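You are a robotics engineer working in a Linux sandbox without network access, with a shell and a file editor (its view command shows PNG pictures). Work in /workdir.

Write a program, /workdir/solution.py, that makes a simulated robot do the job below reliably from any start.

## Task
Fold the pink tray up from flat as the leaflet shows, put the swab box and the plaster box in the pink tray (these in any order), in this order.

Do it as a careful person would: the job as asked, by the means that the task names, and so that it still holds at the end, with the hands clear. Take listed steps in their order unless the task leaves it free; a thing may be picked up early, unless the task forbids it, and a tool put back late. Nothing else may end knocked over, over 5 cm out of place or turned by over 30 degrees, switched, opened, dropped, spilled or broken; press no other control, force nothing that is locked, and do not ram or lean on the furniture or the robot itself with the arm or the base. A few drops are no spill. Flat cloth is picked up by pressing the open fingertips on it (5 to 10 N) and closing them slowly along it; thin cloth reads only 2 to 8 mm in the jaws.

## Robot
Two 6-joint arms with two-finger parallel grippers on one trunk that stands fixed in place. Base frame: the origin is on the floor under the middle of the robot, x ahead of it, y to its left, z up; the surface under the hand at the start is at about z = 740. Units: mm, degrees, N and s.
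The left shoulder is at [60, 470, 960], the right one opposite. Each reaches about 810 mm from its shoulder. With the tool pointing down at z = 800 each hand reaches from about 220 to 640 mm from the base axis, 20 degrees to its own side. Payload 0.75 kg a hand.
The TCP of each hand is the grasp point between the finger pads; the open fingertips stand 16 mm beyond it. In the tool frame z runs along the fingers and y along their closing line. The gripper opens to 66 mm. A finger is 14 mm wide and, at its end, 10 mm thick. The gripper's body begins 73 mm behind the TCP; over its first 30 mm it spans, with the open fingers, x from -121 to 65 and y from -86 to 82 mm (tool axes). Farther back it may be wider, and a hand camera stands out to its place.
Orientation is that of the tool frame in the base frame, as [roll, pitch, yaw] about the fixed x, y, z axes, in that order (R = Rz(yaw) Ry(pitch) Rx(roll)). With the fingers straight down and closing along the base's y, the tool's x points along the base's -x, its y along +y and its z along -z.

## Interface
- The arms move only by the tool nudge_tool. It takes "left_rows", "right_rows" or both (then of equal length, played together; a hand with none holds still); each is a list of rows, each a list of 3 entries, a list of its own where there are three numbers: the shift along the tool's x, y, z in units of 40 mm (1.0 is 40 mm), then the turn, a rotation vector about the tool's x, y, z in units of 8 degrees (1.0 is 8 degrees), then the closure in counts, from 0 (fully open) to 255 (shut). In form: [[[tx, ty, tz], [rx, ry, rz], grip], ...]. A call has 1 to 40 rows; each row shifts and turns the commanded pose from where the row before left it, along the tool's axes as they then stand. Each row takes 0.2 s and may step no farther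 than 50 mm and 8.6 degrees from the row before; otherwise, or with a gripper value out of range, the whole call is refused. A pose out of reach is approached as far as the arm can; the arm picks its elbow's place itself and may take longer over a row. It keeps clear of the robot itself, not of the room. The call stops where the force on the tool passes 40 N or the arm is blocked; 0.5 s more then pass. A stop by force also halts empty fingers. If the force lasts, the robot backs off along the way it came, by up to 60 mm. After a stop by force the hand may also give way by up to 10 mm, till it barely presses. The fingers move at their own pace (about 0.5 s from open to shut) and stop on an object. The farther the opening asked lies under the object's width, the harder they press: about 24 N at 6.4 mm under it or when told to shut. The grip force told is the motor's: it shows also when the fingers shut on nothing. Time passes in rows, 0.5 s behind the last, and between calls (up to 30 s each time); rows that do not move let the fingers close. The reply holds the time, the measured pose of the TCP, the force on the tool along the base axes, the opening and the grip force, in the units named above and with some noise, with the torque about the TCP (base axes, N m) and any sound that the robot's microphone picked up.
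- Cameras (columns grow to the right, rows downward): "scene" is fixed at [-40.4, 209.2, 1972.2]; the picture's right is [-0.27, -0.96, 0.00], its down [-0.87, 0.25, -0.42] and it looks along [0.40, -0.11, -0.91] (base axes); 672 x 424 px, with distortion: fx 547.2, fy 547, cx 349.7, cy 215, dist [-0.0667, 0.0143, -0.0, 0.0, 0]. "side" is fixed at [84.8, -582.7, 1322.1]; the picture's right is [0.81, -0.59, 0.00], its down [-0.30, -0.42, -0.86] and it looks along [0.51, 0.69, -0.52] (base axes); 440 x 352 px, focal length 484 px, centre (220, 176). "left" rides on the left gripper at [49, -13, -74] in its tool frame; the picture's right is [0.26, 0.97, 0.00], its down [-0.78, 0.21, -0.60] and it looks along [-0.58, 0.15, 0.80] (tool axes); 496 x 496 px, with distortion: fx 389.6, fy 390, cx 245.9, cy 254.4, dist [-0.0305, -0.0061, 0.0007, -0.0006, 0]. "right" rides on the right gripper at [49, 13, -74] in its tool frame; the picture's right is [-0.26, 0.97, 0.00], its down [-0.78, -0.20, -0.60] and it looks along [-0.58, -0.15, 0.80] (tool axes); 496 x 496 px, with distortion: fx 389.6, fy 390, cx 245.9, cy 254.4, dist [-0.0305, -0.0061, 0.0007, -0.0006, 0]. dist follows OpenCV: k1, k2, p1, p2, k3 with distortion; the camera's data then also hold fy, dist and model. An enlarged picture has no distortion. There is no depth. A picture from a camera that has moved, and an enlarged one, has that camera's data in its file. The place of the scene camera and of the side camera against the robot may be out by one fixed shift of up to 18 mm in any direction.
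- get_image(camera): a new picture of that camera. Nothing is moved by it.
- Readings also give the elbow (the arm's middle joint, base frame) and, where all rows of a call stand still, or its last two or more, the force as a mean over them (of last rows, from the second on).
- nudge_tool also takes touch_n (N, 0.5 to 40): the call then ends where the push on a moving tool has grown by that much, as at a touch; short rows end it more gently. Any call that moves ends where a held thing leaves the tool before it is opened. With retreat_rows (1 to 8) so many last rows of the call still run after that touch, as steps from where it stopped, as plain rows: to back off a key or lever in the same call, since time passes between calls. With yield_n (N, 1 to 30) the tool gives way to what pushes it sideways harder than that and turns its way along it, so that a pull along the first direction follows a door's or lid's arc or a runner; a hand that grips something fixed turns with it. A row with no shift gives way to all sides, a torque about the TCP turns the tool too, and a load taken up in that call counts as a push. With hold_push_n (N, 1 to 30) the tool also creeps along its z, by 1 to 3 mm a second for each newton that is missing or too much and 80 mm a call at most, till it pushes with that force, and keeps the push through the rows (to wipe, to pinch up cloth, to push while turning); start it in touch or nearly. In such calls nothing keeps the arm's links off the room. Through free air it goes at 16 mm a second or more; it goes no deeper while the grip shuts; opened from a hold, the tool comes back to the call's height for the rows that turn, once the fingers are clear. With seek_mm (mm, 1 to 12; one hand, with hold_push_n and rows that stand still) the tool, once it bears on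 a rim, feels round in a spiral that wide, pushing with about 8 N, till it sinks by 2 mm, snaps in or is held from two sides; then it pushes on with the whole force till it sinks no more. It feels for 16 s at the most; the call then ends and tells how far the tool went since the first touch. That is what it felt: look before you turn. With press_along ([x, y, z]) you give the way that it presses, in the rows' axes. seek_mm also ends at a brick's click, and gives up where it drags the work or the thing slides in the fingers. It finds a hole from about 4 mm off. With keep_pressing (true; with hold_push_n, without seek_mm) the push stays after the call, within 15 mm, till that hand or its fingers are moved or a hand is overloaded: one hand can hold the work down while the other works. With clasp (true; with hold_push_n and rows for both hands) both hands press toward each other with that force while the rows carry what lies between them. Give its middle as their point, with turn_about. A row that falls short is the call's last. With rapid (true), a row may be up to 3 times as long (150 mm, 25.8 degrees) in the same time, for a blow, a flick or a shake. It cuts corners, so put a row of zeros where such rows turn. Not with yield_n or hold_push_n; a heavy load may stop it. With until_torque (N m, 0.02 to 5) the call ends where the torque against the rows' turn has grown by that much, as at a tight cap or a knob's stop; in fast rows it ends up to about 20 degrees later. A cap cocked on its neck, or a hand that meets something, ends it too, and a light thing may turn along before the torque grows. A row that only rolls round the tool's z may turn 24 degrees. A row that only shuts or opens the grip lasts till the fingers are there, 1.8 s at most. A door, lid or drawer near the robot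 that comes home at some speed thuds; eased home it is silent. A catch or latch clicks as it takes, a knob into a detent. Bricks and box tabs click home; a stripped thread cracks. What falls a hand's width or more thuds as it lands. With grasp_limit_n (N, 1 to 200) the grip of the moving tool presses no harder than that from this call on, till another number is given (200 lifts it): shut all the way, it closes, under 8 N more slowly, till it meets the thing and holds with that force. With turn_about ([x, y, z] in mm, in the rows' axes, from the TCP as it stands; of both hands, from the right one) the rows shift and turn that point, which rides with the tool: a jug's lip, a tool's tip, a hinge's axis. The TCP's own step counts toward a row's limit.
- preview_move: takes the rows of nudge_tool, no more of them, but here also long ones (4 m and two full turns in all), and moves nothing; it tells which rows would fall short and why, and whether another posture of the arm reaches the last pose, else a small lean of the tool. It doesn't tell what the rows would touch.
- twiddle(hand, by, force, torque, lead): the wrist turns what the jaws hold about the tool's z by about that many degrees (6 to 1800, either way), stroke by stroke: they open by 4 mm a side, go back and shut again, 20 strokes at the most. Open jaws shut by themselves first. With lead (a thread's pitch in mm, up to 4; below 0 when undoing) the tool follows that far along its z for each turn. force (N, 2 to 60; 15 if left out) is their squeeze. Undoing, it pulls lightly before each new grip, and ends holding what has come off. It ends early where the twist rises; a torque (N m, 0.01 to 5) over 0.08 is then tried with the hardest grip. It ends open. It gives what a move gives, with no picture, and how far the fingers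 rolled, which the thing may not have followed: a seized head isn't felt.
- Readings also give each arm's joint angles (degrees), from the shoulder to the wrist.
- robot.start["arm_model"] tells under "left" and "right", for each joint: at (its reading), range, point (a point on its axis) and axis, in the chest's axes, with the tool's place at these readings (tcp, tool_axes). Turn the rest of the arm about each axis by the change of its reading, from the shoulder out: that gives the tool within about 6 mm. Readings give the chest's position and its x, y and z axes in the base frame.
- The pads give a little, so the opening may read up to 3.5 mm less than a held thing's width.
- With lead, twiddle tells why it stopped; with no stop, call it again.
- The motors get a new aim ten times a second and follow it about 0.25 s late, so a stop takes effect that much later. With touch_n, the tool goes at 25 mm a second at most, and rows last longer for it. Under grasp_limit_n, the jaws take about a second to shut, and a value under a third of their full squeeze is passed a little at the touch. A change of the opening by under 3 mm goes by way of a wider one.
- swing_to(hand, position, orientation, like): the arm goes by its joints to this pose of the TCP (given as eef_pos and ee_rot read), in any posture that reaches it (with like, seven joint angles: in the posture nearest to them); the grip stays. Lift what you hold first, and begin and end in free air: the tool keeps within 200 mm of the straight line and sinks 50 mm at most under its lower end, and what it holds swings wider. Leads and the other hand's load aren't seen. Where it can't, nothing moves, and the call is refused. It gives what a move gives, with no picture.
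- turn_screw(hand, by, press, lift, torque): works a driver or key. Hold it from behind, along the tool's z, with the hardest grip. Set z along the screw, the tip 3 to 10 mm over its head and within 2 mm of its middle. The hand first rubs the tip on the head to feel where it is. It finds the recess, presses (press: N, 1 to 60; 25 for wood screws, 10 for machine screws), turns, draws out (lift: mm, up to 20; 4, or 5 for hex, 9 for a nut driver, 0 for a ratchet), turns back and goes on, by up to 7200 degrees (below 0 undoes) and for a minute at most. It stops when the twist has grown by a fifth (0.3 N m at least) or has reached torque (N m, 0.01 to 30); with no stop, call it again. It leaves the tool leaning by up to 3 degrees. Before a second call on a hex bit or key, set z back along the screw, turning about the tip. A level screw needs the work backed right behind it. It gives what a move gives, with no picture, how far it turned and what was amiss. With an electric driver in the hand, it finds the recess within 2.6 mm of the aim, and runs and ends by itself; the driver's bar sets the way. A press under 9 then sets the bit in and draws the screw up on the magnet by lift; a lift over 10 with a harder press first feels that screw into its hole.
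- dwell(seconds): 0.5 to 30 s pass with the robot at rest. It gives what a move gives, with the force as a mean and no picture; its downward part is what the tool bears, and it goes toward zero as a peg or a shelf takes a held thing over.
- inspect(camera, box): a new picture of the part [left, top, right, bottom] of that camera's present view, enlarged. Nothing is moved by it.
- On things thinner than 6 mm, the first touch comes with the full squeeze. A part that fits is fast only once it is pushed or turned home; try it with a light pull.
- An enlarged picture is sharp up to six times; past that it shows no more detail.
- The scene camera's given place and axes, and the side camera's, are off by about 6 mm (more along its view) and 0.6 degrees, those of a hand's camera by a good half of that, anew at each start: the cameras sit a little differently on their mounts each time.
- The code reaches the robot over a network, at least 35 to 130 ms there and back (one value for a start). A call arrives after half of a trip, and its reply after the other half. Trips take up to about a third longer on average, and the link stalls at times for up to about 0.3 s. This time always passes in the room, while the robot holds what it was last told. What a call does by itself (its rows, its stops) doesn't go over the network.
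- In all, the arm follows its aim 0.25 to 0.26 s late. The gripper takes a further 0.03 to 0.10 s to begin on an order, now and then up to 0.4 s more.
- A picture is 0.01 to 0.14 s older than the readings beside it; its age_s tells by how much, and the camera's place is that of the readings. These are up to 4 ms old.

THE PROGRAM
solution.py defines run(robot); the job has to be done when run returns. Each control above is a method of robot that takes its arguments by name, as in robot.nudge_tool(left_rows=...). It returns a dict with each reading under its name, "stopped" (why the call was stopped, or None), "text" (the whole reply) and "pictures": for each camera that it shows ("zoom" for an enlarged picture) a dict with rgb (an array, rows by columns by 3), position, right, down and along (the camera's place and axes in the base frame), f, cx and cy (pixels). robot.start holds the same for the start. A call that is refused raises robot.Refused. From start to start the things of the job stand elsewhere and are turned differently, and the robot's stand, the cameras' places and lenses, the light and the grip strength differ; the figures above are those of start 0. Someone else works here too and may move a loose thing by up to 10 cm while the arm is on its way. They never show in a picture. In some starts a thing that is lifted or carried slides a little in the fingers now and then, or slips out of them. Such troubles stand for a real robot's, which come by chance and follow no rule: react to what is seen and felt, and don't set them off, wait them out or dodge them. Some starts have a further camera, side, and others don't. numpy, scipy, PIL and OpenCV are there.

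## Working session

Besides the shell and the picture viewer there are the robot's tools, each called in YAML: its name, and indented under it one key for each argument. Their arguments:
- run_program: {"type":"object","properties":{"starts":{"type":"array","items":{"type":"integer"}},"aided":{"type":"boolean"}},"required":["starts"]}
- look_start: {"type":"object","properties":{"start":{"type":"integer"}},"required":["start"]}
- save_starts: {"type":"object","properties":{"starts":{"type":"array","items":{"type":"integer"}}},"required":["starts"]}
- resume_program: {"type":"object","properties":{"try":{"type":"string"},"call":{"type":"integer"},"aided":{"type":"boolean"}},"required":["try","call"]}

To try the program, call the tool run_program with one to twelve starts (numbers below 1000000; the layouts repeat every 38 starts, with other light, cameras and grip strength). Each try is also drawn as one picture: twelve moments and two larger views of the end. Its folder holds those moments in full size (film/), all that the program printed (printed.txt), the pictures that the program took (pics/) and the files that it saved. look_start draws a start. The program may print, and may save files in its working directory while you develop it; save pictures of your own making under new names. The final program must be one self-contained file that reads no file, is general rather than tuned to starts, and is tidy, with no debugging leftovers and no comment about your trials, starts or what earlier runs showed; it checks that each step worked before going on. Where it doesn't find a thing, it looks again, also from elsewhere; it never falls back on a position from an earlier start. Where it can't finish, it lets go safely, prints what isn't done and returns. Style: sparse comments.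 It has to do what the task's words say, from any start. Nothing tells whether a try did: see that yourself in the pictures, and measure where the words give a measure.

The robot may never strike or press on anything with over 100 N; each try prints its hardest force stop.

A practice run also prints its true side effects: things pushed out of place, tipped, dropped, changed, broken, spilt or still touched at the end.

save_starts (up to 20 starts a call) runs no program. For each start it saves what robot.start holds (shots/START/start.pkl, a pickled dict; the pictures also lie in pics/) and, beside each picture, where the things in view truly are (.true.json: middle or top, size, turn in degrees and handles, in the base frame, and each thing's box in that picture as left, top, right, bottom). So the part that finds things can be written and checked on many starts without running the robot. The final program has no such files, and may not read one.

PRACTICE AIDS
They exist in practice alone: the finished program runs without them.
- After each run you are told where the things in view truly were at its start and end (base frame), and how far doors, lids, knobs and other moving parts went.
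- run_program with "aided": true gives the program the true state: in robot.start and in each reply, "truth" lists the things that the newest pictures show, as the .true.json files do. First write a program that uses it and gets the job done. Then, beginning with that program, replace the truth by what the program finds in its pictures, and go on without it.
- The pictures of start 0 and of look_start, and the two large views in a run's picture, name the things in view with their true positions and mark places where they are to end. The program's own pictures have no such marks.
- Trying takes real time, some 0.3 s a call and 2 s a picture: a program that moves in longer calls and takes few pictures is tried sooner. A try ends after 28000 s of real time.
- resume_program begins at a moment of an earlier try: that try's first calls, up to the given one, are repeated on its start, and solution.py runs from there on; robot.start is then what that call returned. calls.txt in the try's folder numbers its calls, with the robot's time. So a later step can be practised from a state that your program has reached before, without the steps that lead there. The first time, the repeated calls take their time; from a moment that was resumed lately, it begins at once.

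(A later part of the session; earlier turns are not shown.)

```bash
cd /workdir && ls && cat core.py
```

```text
__pycache__
cal.py
core.py
dev.py
job.py
lib0.py
mot.py
pics
runs
shots
solution.py
start0
state
tools
view
vis0.py
import cv2
import numpy as np
from scipy import ndimage
from scipy.spatial.transform import Rotation

TABLE = 740.
X, Y, Z = np.eye(3)
TIP = np.array([0, 0, 16.])


class Trouble(Exception):
    """The job cannot go on."""


def turn(degrees):
    return Rotation.from_rotvec(np.radians(degrees)).as_matrix()


def turn_of(matrix):
    return np.degrees(Rotation.from_matrix(matrix).as_rotvec())


def sin(degrees):
    return np.sin(np.radians(degrees))


def cos(degrees):
    return np.cos(np.radians(degrees))


def about_y(a):
    return np.array([[cos(a), 0, sin(a)], [0, 1, 0], [-sin(a), 0, cos(a)]])


def about_z(a):
    return np.array([[cos(a), -sin(a), 0], [sin(a), cos(a), 0], [0, 0, 1]])


class Frame:
    """A place on the table: x, y and yaw."""

    def __init__(self, x, y, yaw):
        self.pose = np.array([x, y, yaw], float)
        self.origin = np.array([x, y, TABLE])
        self.axes = about_z(yaw)

    def __call__(self, *point):
        return self.origin + self.axes @ np.array(point, float)

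    def local(self, points):
        return (points - self.origin) @ self.axes

    def tool(self, heading, lean_u=0, lean_v=0):
        """Fingers down, camera side toward heading, wrist leaning by so many degrees."""
        return self.axes @ turn([-lean_v, lean_u, 0]) @ about_z(heading) @ np.diag([1., -1, -1])


# ---------------------------------------------------------------- arms

UPPER_ARM, FOREARM, HAND = np.array([59.5, 0, 300]), 300., 199.8
LOWEST = np.array([-170, -100, 16, -150, 6, -171])
HIGHEST = np.array([170, 67, 172, 150, 122, 171])
GIVE = np.array([.34, .16, .16, .9, .29, 1.8])
PLAY = np.array([.08, .85, .2, .2, .25, .2])
DRAG = np.array([.07, .16, .2, .08, .12, .05])


def chain(q):
    """Joint places and axes, TCP and tool axes, all from the shoulder."""
    waist = about_z(q[0])
    upper = waist @ about_y(q[1])
    fore = upper @ about_y(q[2])
    rolled = fore @ about_z(q[3])
    tool = rolled @ about_y(q[4]) @ about_z(q[5])
    elbow = upper @ UPPER_ARM
    wrist = elbow + FOREARM * fore[:, 2]
    places = np.array([0 * Z, 0 * Z, elbow, elbow, wrist, wrist])
    axes = np.array([Z, waist[:, 1], waist[:, 1], fore[:, 2], rolled[:, 1], tool[:, 2]])
    return places, axes, wrist + HAND * tool[:, 2], tool


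def joints_for(tcp, tool):
    wrist = tcp - HAND * tool[:, 2]
    upper = np.linalg.norm(UPPER_ARM)
    bend = (wrist @ wrist - upper ** 2 - FOREARM ** 2) / (2 * upper * FOREARM)
    bend = np.degrees(np.arccos(np.clip(bend, -1, 1)))
    waist, slope, inner, crank = np.degrees(np.arctan2(
        [wrist[1], np.hypot(*wrist[:2]), FOREARM * sin(bend), UPPER_ARM[0]],
        [wrist[0], wrist[2], upper + FOREARM * cos(bend), UPPER_ARM[2]]))
    m = (about_z(waist) @ about_y(slope - inner + bend)).T @ tool
    hand = np.arctan2([m[1, 2], np.hypot(m[0, 2], m[1, 2]), m[2, 1]], [m[0, 2], m[2, 2], -m[2, 0]])
    return np.r_[waist, slope - inner - crank, bend + crank, np.degrees(hand)]


def torques(q, force, torque=np.zeros(3)):
    places, axes, tcp, _ = chain(q)
    return np.cross(axes, tcp - places) @ force / 1000 + axes @ torque


def weight_torques(q):
    places, axes, _, tool = chain(q)
    masses = ((8, places[2] / 2, 1), (7.5, (places[2] + places[4]) / 2, 2), (10, places[4] + 110 * tool[:, 2], 4))
    arms = sum(n * (np.arange(6) <= last)[:, None] * (middle - places) for n, middle, last in masses)
    return (axes * np.cross(arms, -Z)).sum(1) / 1000


class Arm:
    """Plans in true coordinates and offsets joint errors, play and softness in its commands."""

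    def __init__(self, name, reply):
        self.name = name
        self.side = -1 if name == 'left' else 1
        self.shoulder = np.array(reply['chest position']) + [60, -470 * self.side, 0]
        self.errors = np.zeros(22)
        self.play, self.slack, self.plan = PLAY.copy(), np.zeros(6), []
        self.read(reply)
        self.command = self.sent = self.aim = self.q
        self.bend = np.zeros(6)
        self.opening, self.push = self.width, np.zeros(3)

    def read(self, reply):
        get = lambda key: np.array(reply[f'{self.name}_{key}'], float)
        self.read_pose = get('eef_pos'), Rotation.from_euler('xyz', get('ee_rot'), degrees=True).as_matrix()
        self.q = joints_for(self.read_pose[0] - self.shoulder, self.read_pose[1])
        self.force, self.torque, self.width = get('contact_force'), get('ft_torque'), float(get('width'))

    def pose(self, q=None, errors=None):
        q = self.q if q is None else q
        e = self.errors if errors is None else errors
        tcp, tool = chain(q + e[:6] + e[6:12] * weight_torques(q))[2:]
        return self.shoulder + e[12:15] + tcp, tool

    def point(self, at=TIP, q=None):
        tcp, tool = self.pose(q)
        return tcp + tool @ at

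    def solve(self, point, tool, at=TIP):
        e = self.errors
        q = joints_for(point - tool @ at - self.shoulder - e[12:15], tool)
        return q - e[:6] - e[6:12] * weight_torques(q)

    def reaches(self, q, margin=0):
        return bool((q > LOWEST + margin).all() and (q < HIGHEST - margin).all())

    def add(self, q, opening=None, push=None):
        if not self.reaches(q):
            raise Trouble(f'the {self.name} hand cannot reach its work {q.round()}')
        self.aim = q
        self.opening = self.opening if opening is None else opening
        self.push = self.push if push is None else np.array(push, float)
        self.plan.append((q, self.opening, self.push))

    def line(self, point=None, tool=None, at=TIP, opening=None, push=None, step=20, rows=1):
        start, before, opened, pushed = self.point(at, self.aim), self.pose(self.aim)[1], self.opening, self.push
        shift = 0 * start if point is None else point - start
        spin = 0 * start if tool is None else turn_of(before.T @ tool)
        more = 0 * start if push is None else push - pushed
        rows = int(np.ceil(max(rows, np.linalg.norm(shift) / step, np.linalg.norm(spin) / 5, np.linalg.norm(more) / 4)))
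        for k in np.arange(1, rows + 1) / rows:
            self.add(self.solve(start + k * shift, before @ turn(k * spin), at),
                     None if opening is None else opened + k * (opening - opened), pushed + k * more)

    def swing(self, point, tool, at=TIP, opening=None):
        start, end = self.aim, self.solve(point, tool, at)
        change = np.abs(end - start)
        rows = int(np.ceil(max(1, np.linalg.norm(point - self.point(at, start)) / 28, change[:3].max() / 4, change.max() / 6)))
        for k in np.arange(1, rows + 1) / rows:
            self.add(start + k * (end - start), opening, (0, 0, 0))

    def wait(self, rows):
        for _ in range(rows):
            self.add(self.aim)

    def row(self, q, opening, push):
        bend = GIVE * torques(q, push)
        loading = (bend - self.bend) * (np.abs(bend) > np.abs(self.bend))
        self.slack = np.clip(self.slack + (q - self.sent + loading) / (.3 if push.any() else .12), -1, 1)
        self.sent, self.bend = q, bend
        command = q + bend + (self.play + DRAG) * self.slack
        place, axes = chain(self.command)[2:]
        while True:
            tcp, tool = chain(command)[2:]
            shift, spin = (tcp - place) @ axes / 40, turn_of(axes.T @ tool) / 8
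            if np.linalg.norm(shift) < 1.2 and np.linalg.norm(spin) < 1.05:
                break
            command = command + .1 * (self.command - command)
        self.command = command
        return [shift.tolist(), spin.tolist(), int(np.clip(round(255 * (1 - opening / 66)), 0, 255))]

    def learn(self, cut_short):
        bent = GIVE * torques(self.q, self.force, self.torque)
        if cut_short:
            self.command = self.sent = self.aim = self.q
            self.slack, self.bend, self.push = np.zeros(6), np.zeros(6), np.zeros(3)
        if cut_short or self.push.any():
            return
        miss = (self.q - bent - self.command + self.play * self.slack) / (1 + (bent / .4) ** 2)
        self.command = self.command + .3 * miss
        self.play = np.clip(self.play - .1 * miss * self.slack, 0, 1.5)


class Body:
    def __init__(self, robot):
        self.robot = robot
        self.left, self.right = self.arms = Arm('left', robot.start), Arm('right', robot.start)

    def take(self, reply):
        self.reply = reply
        for arm in self.arms:
            arm.read(reply)
        return reply

    def move(self, **options):
        """Plays both arms' plans together."""
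        busy = [arm for arm in self.arms if arm.plan]
        length = max((len(arm.plan) for arm in busy), default=0)
        plans = {arm: arm.plan + arm.plan[-1:] * (length - len(arm.plan)) for arm in busy}
        for arm in busy:
            arm.plan = []
        for first in range(0, length, 40):
            rows = {f'{arm.name}_rows': [arm.row(*step) for step in plans[arm][first:first + 40]] for arm in busy}
            reply = self.take(self.robot.nudge_tool(**rows, **options))
            cut_short = reply['stopped'] or ('out of reach' in reply['text'] and 'out of reach')
            for arm in busy:
                arm.learn(cut_short)
            if cut_short:
                raise Trouble(f'a move was cut short ({cut_short})')
```

```bash
cd /workdir && cat job.py && cat solution.py && cat dev.py
```

```text
from cal import *
import dev
def corner(tool, opening=0, toward=-Z):
    """The fingertips' corner or edge that lies farthest toward a direction."""
    return np.r_[np.clip((toward @ tool)[:2] * 30, -1, 1) * [6.5, 7 + opening / 2], 16]
class Job:
    def __init__(s,robot):
        s.body=Body(robot); s.arms=s.body.arms; s.move=s.body.move; s.robot=robot; s.tray=None
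    def other(s,arm): return s.arms[arm is s.arms[0]]
    def say(s,tag,*arms):
        o=f'{s.robot.n} {tag}: '
        for a in arms[:1]: o+=f"{a.name[0]} tip{s.tray.local(a.point())} err{(a.point()-a.point(q=a.aim))@s.tray.axes} F{-a.force@s.tray.axes} "
        print(o+s.robot.angles())
    def look(s,half=170,cam='scene',at=(0,0,15)):
        c=s.pic0[cam]; d=s.tray(*at)-c['position']; z=d@c['along']
        x=c['cx']+c['f']*(d@c['right'])/z; y=c['cy']+c['f']*(d@c['down'])/z; h=half*c['f']/z; H,W=c['rgb'].shape[:2]
        return s.robot.inspect(camera=cam,box=[int(max(0,x-h*W/H)),int(max(0,y-h)),int(min(W,x+h*W/H)),int(min(H,y+h))])['pictures']['zoom']
    def track(s):
        if s.tray is None or not dev.DRY: s.tray=Frame(*s.robot.pose())
    def rise(s,arm,height,step=15):
        p=arm.point(q=arm.aim)
        if arm.push.any(): p=arm.point(); arm.line(p,push=arm.push*Z,rows=2); arm.line(p+Z,push=0*Z,rows=3)
        if p[2]<TABLE+height: arm.line(np.r_[p[:2],TABLE+height],step=step)
    def park(s,*arms):
        for a in arms or s.arms:
            s.rise(a,110); a.swing(np.array([300,-a.side*310,900.]),Frame(0,0,-90).tool(-90,a.side*12),opening=a.opening)
        s.move()
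    def press(s,force,*arms):
        for _ in range(6):
            for a in arms:
                at=corner(a.pose(a.aim)[1]); p=a.point(at,a.aim); p[2]=a.point(at)[2]-.5; a.line(p,at=at,push=-force*Z,rows=4,step=3)
            s.move(); s.say('press',*arms)
            if all(a.force[2]>.6*force and abs(a.point()[2]-a.point(q=a.aim)[2])<2 for a in arms): return
        raise Trouble('the hand does not feel the table')
    def drag(s,goal,span=95,v=0):
        T=s.tray; level=Frame(0,0,-90)
        for a in s.arms:
            tool=level.tool(-90,a.side*20,-8); a.swing(T(a.side*span,v,80),tool,corner(tool),0); a.line(T(a.side*span,v,8),at=corner(tool),step=10)
        s.move(); s.press(10,*s.arms); touch={a:(a.q,TABLE+1.6) for a in s.arms}
        at={a:corner(a.pose(a.aim)[1]) for a in s.arms}; spot={a:T.local(a.point(at[a],a.aim)) for a in s.arms}
        d=goal.pose-T.pose; n=int(max(np.linalg.norm(goal(*p)-T(*p)) for p in spot.values())/6)+1; load={a:10 for a in s.arms}; o=''
        for k in np.r_[.2,.5,1:n+1]:
            for a in s.arms:
                p=Frame(*(T.pose+d*k/n))(*spot[a]); way=p-a.point(at[a],a.aim); load[a]+=np.clip(.5*(13-a.force[2]),-5,3)
                a.line(p,at=at[a],push=-load[a]*Z+min(k+.5,1.5)*4*way/(np.linalg.norm(way)+.2),rows=2)
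            s.move(); o+=' '+'/'.join(f'{a.force[2]:.0f}' for a in s.arms)
        print('drag',o,[round(v) for v in load.values()])
        s.tray=goal; s.say('dragged',*s.arms); s.touch={a.name:[touch[a],(a.q,TABLE+1.6)] for a in s.arms}
        s.park()
    def calibrate(s):
        T=s.tray
        for a in s.arms:
            k=a.side; V=[]; a.opening=66
            for head,lu,lv,u,v,z in((0,-5,0,70,-30,150),(-45,10,-10,70,-20,120),(-90,25,0,90,-20,130),(-90,-5,-10,110,-50,110),(-135,15,15,60,-50,130),(-180,25,0,60,-40,110),(-175,5,-10,70,20,120)):
                a.swing(T(k*u,v,z),T.tool(-90+k*(head+90),k*lu,lv)); a.wait(1); s.move(); V.append(snap(s.body,a))
            s.park(a); calibrate(a,V,T,s.touch[a.name])
    def angle(s,name):
        if name not in s.robot.now: print('  (stale)',name)
        return s.robot.T.get(name,{}).get('now',0)
    def hold(s,arm,u,v,force=18,lean=18,across=True):
        T=s.tray; tool=T.tool(-90-across*arm.side*90,arm.side*lean); at=corner(tool); s.rise(arm,70)
        arm.swing(T(u,v,85),tool,at,0); arm.line(T(u,v,12),at=at,step=12); arm.line(T(u,v,1.6),at=at,step=3); arm.wait(1); arm.line(push=-force*Z,rows=5)
    def lift_edge(s,arm,edge,start,end,tool,at,preload=5):
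        """edge(a): point and direction of the free edge"""
        T=s.tray; p,d=edge(start); out=d*[1,1,0]/np.hypot(*d[:2]); height=p[2]-TABLE; below=Z*min(height+.5,16)
        arm.line(p-below+7*out+10*Z,tool,at,step=12)
        arm.line(p-below+5*out,at=at,step=3); arm.wait(1); s.move(); s.say('down',arm)
        arm.line(p-below,at=at,step=2,push=-preload*d); arm.wait(1); s.move(); s.say('preload',arm)
        for a in np.r_[start+np.arange(1,14,1.4),np.arange(start+15,end,3),end]:
            p,d=edge(a); arm.line(p-below,at=at,push=-preload*d*np.clip((80-a)/40,0,1))
        arm.wait(1); s.move(); s.say(f'lift {a:.0f}',arm)
        return below
    def wall_stroke(s,k,arm,start,over):
        T=s.tray; holder=s.other(arm); m=arm.side; u=m*32; out=k*T.axes[:,1]
        tool=T.tool(-90-m*90,m*14,-k*(4 if k>0 else 12)); at=corner(tool,0,-out-Z)
        edge=lambda a,r=47.2:(T(u,k*(61+r*cos(a)),.8+r*sin(a)),cos(a)*out+sin(a)*Z)
        s.hold(holder,-m*(15 if start<12 else 35),-k*35,18 if k>0 else 23); s.move(); arm.swing(edge(start)[0]*[1,1,0]+6*out+(TABLE+75)*Z,tool,at,0); s.move(); s.say('held',holder,arm)
        if start<12:
            s.lift_edge(arm,edge,start,60,tool,at,4 if k>0 else 7)
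            arm.line(edge(45,58)[0],at=at,push=0*Z,step=5)
        else:
            s.lift_edge(arm,edge,start,max(start+18,90),tool,at,3*(start<50))
            for a in np.linspace(95,over,9): arm.line(edge(a,33)[0]+.8*edge(a-90)[1],T.tool(-90-m*90,m*14,k*(a-110)/6),at=at)
            arm.wait(1); s.move(); s.say(f'fold {over}',arm)
            for a in np.linspace(over,75,6): arm.line(edge(a,33+(over-a)/4)[0],at=at)
        s.rise(arm,75); s.move(); s.say('free',arm,holder); s.park()
    def ear_stroke(s,k,arm,start,over):
        T=s.tray; holder=s.other(arm); m=arm.side
        def stance(a,z,back=0,r=42):
            way=np.array([-m*sin(a),-k*cos(a),0]); tool=T.tool(-90,-16*way[0]+m*4,-15*way[1])
            at=corner(tool,0,.035*T.axes@way)
            return T(m*(88.4+r*cos(a)),k*(61-r*sin(a)),z)-(back+.8)*T.axes@way,tool,at
        s.hold(holder,-m*48,-k*38,lean=22); s.move(); arm.swing(*stance(start,85,22),opening=0); arm.line(*stance(start,60,22),step=9); arm.line(*stance(start,14,20),step=6); s.move(); s.say('down',arm,holder)
        for a in np.linspace(start,over,int((over-start)/7)+2):
            arm.line(*stance(a,np.interp(a,[0,40,90,165],[14,17,17,8])),step=5)
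            if len(arm.plan)>13: s.move(); s.say(f'ear {a:.0f}',arm)
        arm.wait(1); s.move(); s.say(f'ear {over}',arm)
        for a in np.linspace(over,60,9): arm.line(*stance(a,9))
        s.rise(arm,75); s.move(); s.say('free',arm,holder); s.park()
    def straighten(s,arm):
        T=s.tray; holder=s.other(arm); m=arm.side; s.hold(holder,-m*45,0,lean=22); s.move()
        for k in 1,-1:
            tool=T.tool(-90,m*18,k*4); at=corner(tool,0,-k*T.axes[:,1])*[1,0,1]
            arm.swing(T(m*45,k*100,75),tool,at,0); arm.line(T(m*45,k*100,34),at=at,step=7); arm.line(T(m*45,k*56,34),at=at,step=4); arm.wait(1); s.move(); s.say('straight',arm)
            arm.line(T(m*45,k*85,34),at=at,step=7); s.rise(arm,75); s.move(); s.say('free',arm)
        s.park()
    def side_stroke(s,arm,angles):
        T=s.tray; holder=s.other(arm); m=arm.side; out=m*T.axes[:,0]; L=np.array([46.9,4.8,46.3]); b=np.cumsum(angles)
        def edge(a):
            c=b+a*np.array([.4,.85,1])
            return T(m*(90.8+L@cos(c)),0,.8+L@sin(c)),cos(c[2])*out+sin(c[2])*Z
        eu,ez=L@cos(b),L@sin(b); low=ez<16; opening=0 if low else 66
        tool=T.tool(-90,-m*4); at=corner(tool,opening,-out)*[0,1,1]
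        s.hold(holder,-m*40,0,lean=22); s.move(); arm.swing(edge(0)[0]*[1,1,0]+(6 if low else 14)*out+(TABLE+85)*Z,tool,at,opening); s.move(); s.say('held',holder,arm)
        if low:
            s.lift_edge(arm,edge,0,70-b[2],tool,at,4)
            arm.line(edge(55-b[2])[0]+14*out,at=at,push=0*Z,step=5); s.rise(arm,85); s.move(); s.say('free',arm); s.park(); return
        below=min(ez-2,28); radius=np.hypot(eu,ez); first=np.degrees(np.arctan2(ez,eu))
        arm.line(T(m*(90.8+eu+12),0,ez-below+1),at=at,step=7); arm.line(T(m*(90.8+eu+2),0,ez-below+1),at=at,step=4)
        for a in np.linspace(first,60,12):
            r=np.interp(a,[first,60],[radius,min(radius,89)]); arm.line(T(m*(90.8+r*cos(a)),0,r*sin(a)-below),T.tool(-90,m*np.interp(a,[first,60],[-4,10])),at)
        s.move(); s.say('raised',arm); p=T.local(arm.point(at,arm.aim)); p=(m*p[0]-90.8,p[2]); r=np.hypot(*p); first=np.degrees(np.arctan2(p[1],p[0]))
        for a in np.linspace(first,105,12):
            rr=np.interp(a,[first,105],[r,67]); arm.line(T(m*(90.8+rr*cos(a)),0,rr*sin(a)),T.tool(-90,m*12),at)
            if len(arm.plan)>5: s.move(); s.say(f'arc {a:.0f}',arm)
        arm.line(T(m*51,0,58),at=at,step=4); s.move(); s.say('over',arm); s.look(100,'side')
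        if s.angle(arm.name+' outer wall')<70 and not dev.DRY: raise Trouble('flap not lifted')
        def pinch(b,gap,r=30):
            u=86-r*cos(b)-.8*sin(b); lean=np.clip(12-b/5,0,12); tool=T.tool(-90,m*lean); w=(91.6+gap-u)/cos(lean)
            arm.line(T(m*u,0,47.7-r*sin(b)+.8*cos(b)),tool,at=np.array([0,np.sign(at[1])*w/2,16]),opening=w)
        for b,g in((-8,22),(0,14),(8,8),(20,3),(35,1),(50,0),(60,0),(70,0),(80,0),(90,0)):
            pinch(b,g); s.move(); s.say(f'pinch {b} w{arm.width}',arm)
            if b==20: s.park(holder); s.look(100,'side')
        arm.line(opening=0); arm.wait(3); s.move(); s.say(f'shut w{arm.width}',arm); s.look(100,'side')
        arm.line(opening=24); arm.wait(2); s.move(); s.say('open',arm); s.rise(arm,75); s.move(); s.say('free',arm); s.park()
import sys; sys.path.insert(0,'/workdir')
import dev
from job import *
def run(robot):
    robot=dev.begin(robot); J=Job(robot); J.pic0=dev.load('023_start0_cal',robot,J.body)['pic0']; L,R=J.arms
    J.tray=Frame(345,0,-97)
    try:
        J.look(); J.track(); J.drag(Frame(364,0,-88)); J.look(); J.track(); J.say('dragged')
        for k,n in((1,'back wall'),(-1,'front wall')):
            over=165; a=0
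            for i in range(6):
                if dev.DRY: a=(0,25,65,88)[i]
                if a>75: break
                if a>55: over+=8
                J.wall_stroke(k,R,a,over); a=J.angle(n); J.look(); J.track(); J.say('parked')
            if a<=75: raise Trouble('wall')
        print('EARS')
        for arm in R,L:
          for k,n in((1,'back'),(-1,'front')):
            over=168; a=-5
            for i in range(3):
                if dev.DRY: a=(0,75,88)[i]
                if a>80: break
                if a>50: over+=90-a
                J.ear_stroke(k,arm,a,over); a=J.angle(f'{arm.name} {n} ear'); J.look(); J.track(); J.say('parked')
            if a<=80: raise Trouble('ear')
        print('SIDES'); J.straighten(R); J.look(); J.track()
        for arm in R,L:
            A=np.zeros(3)
            for i in range(3):
                J.side_stroke(arm,A); done=A@[98,51,46]/57.3>17; A=np.array([J.angle(arm.name+n) for n in(' outer wall',' wall top',' inner wall')]) if not dev.DRY else np.array([5,22,1.]); J.look(); J.track(); J.say('parked')
                if done: break
    except Trouble as e: print('TROUBLE',e)
"""practice harness: logging, checkpoints, truth"""
import sys,os,pickle,time
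import numpy as np
np.set_printoptions(precision=1,suppress=True,linewidth=170)
DRY=False
KEYS=('time','left_','right_','chest','left joints','right joints')
class Spy:
    def __init__(s,robot): s._r=robot; s.n=0; s.start=robot.start; s.Refused=robot.Refused; s.T={}; s.note(robot.start); s.hook=None
    def note(s,r):
        s.last=r; s.now={t['name'].replace('pink tray ','').replace('pink ',''):t for t in r.get('truth',[])}; s.T.update(s.now)
    def __getattr__(s,k):
        f=getattr(s._r,k)
        def g(**kw):
            r=f(**kw); s.n+=1
            if k!='preview_move': s.note(r)
            if k=='nudge_tool':
                ex=' / '.join(l for l in r['text'].split('\n') if not l.startswith(KEYS))
                if ex or r['stopped']: print('TEXT',s.n,ex,r['stopped'])
            return r
        return g
    def pose(s):
        t=s.now.get('tray') or s.T['tray']; c=np.array(t['centre'][:2]); y=t['yaw']; y=y if y<0 else y-180
        a=np.radians(y); u=np.array([np.cos(a),np.sin(a)]); num=den=0
        for n,p in s.now.items():
            if 'outer wall' in n and 'pivot' in p or ('wall' in n and ('left' in n or 'right' in n) and 'pivot' in p):
                d=np.array(p['pivot'][:2])-c; l=d@u; num+=l*(u[0]*d[1]-u[1]*d[0]); den+=l*l
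        return np.r_[c,y+(np.degrees(num/den) if den else 0)]
    def angles(s):
        o=f"{s.pose()} z{s.T['tray']['centre'][2]-741:.0f} t{s.T['tray']['tilt']} | " if 'tray' in s.T else ''
        return o+' '.join(''.join(w[0] for w in n.split()).upper()+f"={t['now']:.0f}" for n,t in sorted(s.now.items()) if abs(t.get('now',0))>.9 and ('wall' in n or 'ear' in n))
def begin(robot):
    sys.stdout=open('log.txt','w',buffering=1); watch(); return Spy(robot)
def save(name,spy,body,**more):
    run=os.path.basename(os.getcwd())
    pickle.dump((run,spy.n,[a.__dict__ for a in body.arms],more),open(f'/workdir/state/{run}_{name}.pkl','wb')); print('CHECKPOINT',f'{run}_{name}','call',spy.n)
def load(name,spy,body):
    run,n,arms,more=pickle.load(open(f'/workdir/state/{name}.pkl','rb'))
    if DRY: return more
    for a,d in zip(body.arms,arms): a.__dict__.update(d)
    return more
def watch():
    import core
    old=core.Arm.learn; f=open('joints.pkl','wb')
    def learn(s,cut):
        if not cut: pickle.dump((s.name,s.command,s.slack,s.play,s.q,core.torques(s.q,s.force,s.torque),s.aim,s.push),f); f.flush()
        old(s,cut)
    core.Arm.learn=learn
```

```bash
cd /workdir && cat cal.py && cat vis0.py && cat tools/dry.py && cat tools/log.sh tools/last.sh && ls runs && ls start0/pics
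```

```text
from core import *
import vis0
from vis0 import SA,SN
SPREAD=np.r_[[1.5]*6,1e-3,.12,.2,.5,.5,1e-3,15,15,4,3,3,3,.4,.4,.4,.004]
def snap(body,arm):
    pic=body.robot.get_image(camera=arm.name)['pictures'][arm.name]
    tcp,tool=arm.read_pose; P,N=vis0.rim_points(pic,3)
    return dict(q=arm.q,mp=(pic['position']-tcp)@tool,mR=tool.T@vis0.axes(pic),r=vis0.rays(pic,P),r2=vis0.rays(pic,P+N))
def calibrate(arm,views,F,touches=()):
    import dev
    if dev.DRY: return
    def cam(e,v):
        p,R=arm.pose(v['q'],e); return F.local(p+R@(v['mp']+e[15:18])),F.axes.T@R@v['mR']@turn(e[18:21])
    def pts(e,key='r'): return np.concatenate([vis0.on_plane(*cam(e,v),v[key]*[1+e[21],1+e[21],1])[0] for v in views])
    def low(e):
        o=[]
        for q,z in touches:
            p,R=arm.pose(q,e); o.append(p[2]+16*R[2,2]-6.5*abs(R[2,0])-7*abs(R[2,1])-z)
        return np.array(o)
    e=arm.errors.copy()
    for sc in(50,40,30,20,14,10,7,5,3,2,1.5,1,1,1):
        Xp=pts(e); D=pts(e,'r2')-Xp; n=np.linalg.norm(D,axis=1); k,dist=vis0.nearest(Xp,D/n[:,None]); px=np.maximum((D*SN[k]).sum(1),.3*n)
        res=lambda e:np.r_[((pts(e)-SA[k])*SN[k]).sum(1)/px,low(e)]
        f=res(e); J=np.stack([(res(e+d)-f)*1e3 for d in np.diag(SPREAD)*1e-3],1)
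        w=np.r_[1/(1+(dist/px/sc)**2)**2/(sc*sc*12),np.full(len(touches),2.)]
        e=e-SPREAD*np.linalg.solve(J.T@(J*w[:,None])+np.eye(22),J.T@(w*f)+e/SPREAD)
    arm.errors=e; ok=dist/px<2
    print(arm.name,'inl',ok.sum(),len(ok),'rms %.2f'%np.sqrt(np.mean((dist/px)[ok]**2)),'off',e[:6],'sag',e[6:12].round(2).tolist(),'bp',e[12:15],'mp',e[15:18],'touch',low(e))
import numpy as np, cv2
from scipy.spatial.transform import Rotation as Rot
from scipy import ndimage as ndi
Q=np.array([(0,108.2),(89.0,108.2),(89.0,106.6),(121,104.6),(145.9,91),(145.9,67.3),(142,63.5),(138.7,63.5),(138.7,59),(188.8,55.7),(188.8,44.5),(190.8,42.5),(190.8,22.5),(188.8,20.5),(188.8,0)])
SLOT=np.array([(84.8,19.7),(88.5,19.7),(88.5,45.4),(84.8,45.4),(84.8,19.7)])[::-1]
def _segs():
    A=[];B=[]
    for su in(1,-1):
        for sv in(1,-1):
            for P in(Q,SLOT):
                P=(P*[su,sv])[::su*sv]; A+=list(P[:-1]); B+=list(P[1:])
    return np.array(A),np.array(B)
SA,SB=_segs(); SL=np.linalg.norm(SB-SA,axis=1); SD=(SB-SA)/SL[:,None]; SN=np.stack([-SD[:,1],SD[:,0]],1)
def chroma(rgb,s=0.8):
    im=cv2.GaussianBlur(rgb.astype(np.float32),(0,0),s)+4
    return np.log(im[...,0]/im[...,1]),np.log(im[...,2]/im[...,1]),im
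def classes(rgb):
    a,b,im=chroma(rgb)
    lit=im[...,0]>38
    p=(a>.17)&(a<.55)&(b>-.15)&(b<.25)&lit
    pa,pb=(np.median(a[p]),np.median(b[p])) if p.sum()>200 else (.3,0)
    pink=(a>pa-.13)&(a<pa+.3)&(b>pb-.19)&lit
    wood=(b<pb-.24)&(a>0.05)&(a<.5)&(im[...,0]>25)
    return pink,wood,im
def rays(c,uv):
    K=np.array([[c['f'],0,c['cx']],[0,c.get('fy',c['f']),c['cy']],[0,0,1.]])
    n=cv2.undistortPoints(np.asarray(uv,float).reshape(-1,1,2),K,np.array(c['dist'],float) if 'dist' in c else None).reshape(-1,2)
    return np.c_[n,np.ones(len(n))]
def axes(c):
    U,_,V=np.linalg.svd(np.stack([c['right'],c['down'],c['along']],1)); return U@V
def rim_points(c,step=2):
    pink,wood,im=classes(c['rgb'])
    pink=ndi.binary_opening(pink,iterations=2)
    cs,_=cv2.findContours(pink.astype(np.uint8),cv2.RETR_LIST,cv2.CHAIN_APPROX_NONE)
    cs=[k[::step,0] for k in cs if len(k)>25]
    if not cs: return np.zeros((0,2)),np.zeros((0,2))
    P=np.concatenate(cs)
    g=cv2.GaussianBlur(pink.astype(np.float32),(0,0),2); gy,gx=np.gradient(g)
    N=-np.stack([gx[P[:,1],P[:,0]],gy[P[:,1],P[:,0]]],1); N/=np.linalg.norm(N,axis=1,keepdims=True)+1e-9
    t=np.arange(-6,6.01,.5); S=P[:,None]+t[None,:,None]*N[:,None]; co=[S[...,1],S[...,0]]
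    H,W=pink.shape
    ok=(ndi.map_coordinates(wood.astype(np.float32),co,order=0)[:,16:].mean(1)>.45)&(P.min(1)>6)&(P[:,0]<W-7)&(P[:,1]<H-7)
    B=ndi.map_coordinates(im[...,2],co,order=1); d=np.maximum(B[:,:-1]-B[:,1:],0)
    k=np.argmax(d[:,3:-5],1)+3; w=d*(np.abs(np.arange(d.shape[1])[None]-k[:,None])<=3); w=w*w
    off=(w*(t[:-1]+.25)).sum(1)/(w.sum(1)+1e-9)
    return (P+off[:,None]*N)[ok],N[ok]
def on_plane(p,R,r,z=1.6):
    d=r@R.T; s=(z-p[2])/np.minimum(d[:,2],-1e-3); return p[:2]+s[:,None]*d[:,:2],s
def nearest(X,Nn):
    d=X[:,None]-SA[None]; t=np.clip((d*SD).sum(2),0,SL); e=np.linalg.norm(d-t[...,None]*SD,axis=2)
    e=e+200*(Nn@SN.T<.3); k=e.argmin(1); return k,e[np.arange(len(k)),k]
def fit_cam(c,p0,R0,sp=12,sr=4,pts=None):
    """camera pose in the tray frame (z=0 table)"""
    P,N=pts or rim_points(c); r=rays(c,P); r2=rays(c,P+N)
    p,R=p0.copy(),R0.copy(); x=np.zeros(6); W=np.r_[[1/sp]*3,[1/np.radians(sr)]*3]
    def pose(x): return p0+x[:3],Rot.from_rotvec(x[3:]).as_matrix()@R0
    for sc in(40,30,20,14,10,7,5,3,2,1.5,1,.8,.8,.8):
        X,_=on_plane(*pose(x),r); X2,_=on_plane(*pose(x),r2); D=X2-X
        k,e=nearest(X,D/np.linalg.norm(D,axis=1,keepdims=True)); px=np.maximum((D*SN[k]).sum(1),.3*np.linalg.norm(D,axis=1))
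        res=lambda x:((on_plane(*pose(x),r)[0]-SA[k])*SN[k]).sum(1)/px
        f=res(x); J=np.stack([(res(x+1e-5*np.eye(6)[i])-f)/1e-5 for i in range(6)],1)
        w=1/(1+(e/px/sc)**2)**2/(sc*sc*8)
        Hs=J.T@(J*w[:,None])+np.diag(W*W); x=x-np.linalg.solve(Hs,J.T@(w*f)+W*W*x)
    inl=e/px<1.5
    return *pose(x),dict(n=len(P),inl=int(inl.sum()),rms=float(np.sqrt(np.mean(f[inl]**2))) if inl.any() else 9,cov=np.linalg.inv(Hs),P=P,ok=inl,X=X)
"""kinematic dry run of solution.py: catches code errors, reach, hand-hand clearance"""
import sys,os,pickle,runpy; sys.path[:0]=['/workdir','/workdir/tools']
from core import *
import tru
def cloud(side):
    B=[((-25,25),(-65-side,65+side),(-103,-73)),((-121,0),(-27,27),(-130,-73)),((30,65),(-25,25),(-100,-70)),((-30,30),(-40,40),(-200,-100)),((-22,22),(-22,22),(-70,-25)),((-7,7),(-10,10),(-25,16))]
    P=[]
    for b in B:
        g=np.stack(np.meshgrid(*[np.linspace(*r,max(2,int((r[1]-r[0])/12)+1)) for r in b]),-1).reshape(-1,3); P.append(g)
    return np.concatenate(P)
CL=cloud(0); CO=cloud(21)
class Mock:
    Refused=RuntimeError
    def __init__(s,n):
        s.start=pickle.load(open(f'/workdir/shots/{n}/start.pkl','rb')); s.truth=list(tru.things(n).values()); s.start['truth']=s.truth; s.n=0
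        s.P={h:Arm(h,s.start).read_pose for h in('left','right')}; s.r=dict(s.start); s.prev={h:Arm(h,s.start).q for h in s.P}; s.sl={h:np.zeros(6) for h in s.P}; s.eff=dict(s.prev); s.worst=999; s.log=open('/tmp/dry_clear.txt','w')
    def nudge_tool(s,**k):
        from scipy.spatial import cKDTree
        s.n+=1; r=dict(s.r); r['text']=''; n=max(len(k.get(h+'_rows',[])) for h in s.P); assert 1<=n<=40; worst=999; plate=999
        for i in range(n):
            for h in s.P:
                if h+'_rows' in k:
                    t,w,g=k[h+'_rows'][i]; p,R=s.P[h]; assert np.linalg.norm(t)<=1.25 and np.linalg.norm(w)<=1.075; s.P[h]=(p+R@np.array(t)*40,R@turn(np.array(w)*8)); r[h+'_width']=66*(1-g/255)
                    sh=np.array([60,470 if h=='left' else -470,960.]); c=joints_for(s.P[h][0]-sh,s.P[h][1]); s.eff[h]=np.clip(s.eff[h],c-PLAY-DRAG,c+PLAY+DRAG)
            C={}
            for h in s.P:
                sh=np.array([60,470 if h=='left' else -470,960.]); p,R=chain(s.eff[h])[2:]; p=p+sh; low=p[2]+16*R[2,2]-7*abs(R[2,0])-10*abs(R[2,1]); f=max(0,741-low)
                p=p+f*Z; r[h+'_eef_pos']=p; r[h+'_ee_rot']=Rotation.from_matrix(R).as_euler('xyz',degrees=True); r[h+'_contact_force']=f*1.6*Z; r[h+'_ft_torque']=0*Z; C[h]=p+(CO if r[h+'_width']>30 else CL)@R.T
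                plate=min(plate,np.maximum(C[h][:,0]-160,C[h][:,2]-833).min())
            worst=min(worst,cKDTree(C['left']).query(C['right'],distance_upper_bound=80)[0].min())
        if worst<25 or plate<15: print(f'call {s.n}: hands {worst:.0f} plate {plate:.0f}',file=sys.stderr)
        s.r=r; return r
    def get_image(s,camera): s.n+=1; return dict(text='',stopped=None,truth=s.truth,pictures={camera:s.start['pictures'][camera]})
    def inspect(s,camera,box): s.n+=1; return dict(text='',stopped=None,truth=s.truth,pictures={'zoom':s.start['pictures'][camera]})
    def dwell(s,seconds): s.n+=1; return s.r
    def preview_move(s,**k): s.n+=1; return dict(text='')
if __name__=='__main__':
    os.makedirs('/tmp/dry',exist_ok=True); os.chdir('/tmp/dry'); import dev; dev.DRY=True
    runpy.run_path('/workdir/solution.py')['run'](Mock(int(sys.argv[1]) if sys.argv[1:] else 0))
    print('dry run ended;',*[l for l in open('/tmp/dry/log.txt') if 'TROUBLE' in l],file=sys.stderr)
#!/bin/bash
/workdir/tools/last.sh | grep -v -e held -e stale -e parked | sed 's/z0 t0 //; s/  */ /g; s/\[ /[/g; s/\. / /g' | cut -c1-${1:-200}
#!/bin/bash
d=$(ls -d /workdir/runs/* | tail -${1:-1} | head -1); echo $d; cat $d/log.txt
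003_start0
004_start0
005_start16
006_start26
007_start35
008_start35
008_start5
009_start35
010_start26
011_start26
012_start26
013_start13
013_start24
013_start9
014_start26
015_start9
016_start9
017_start0
018_start0
019_start0
020_start0
021_start0
022_start0
023_start0
024_start0
025_start0
026_start0
027_start0
028_start0
029_start0
030_start0
031_start0
032_start0
033_start0
034_start0
035_start0
000_left.json
000_left.png
000_right.json
000_right.png
000_scene.json
000_scene.png
000_side.json
000_side.png
```

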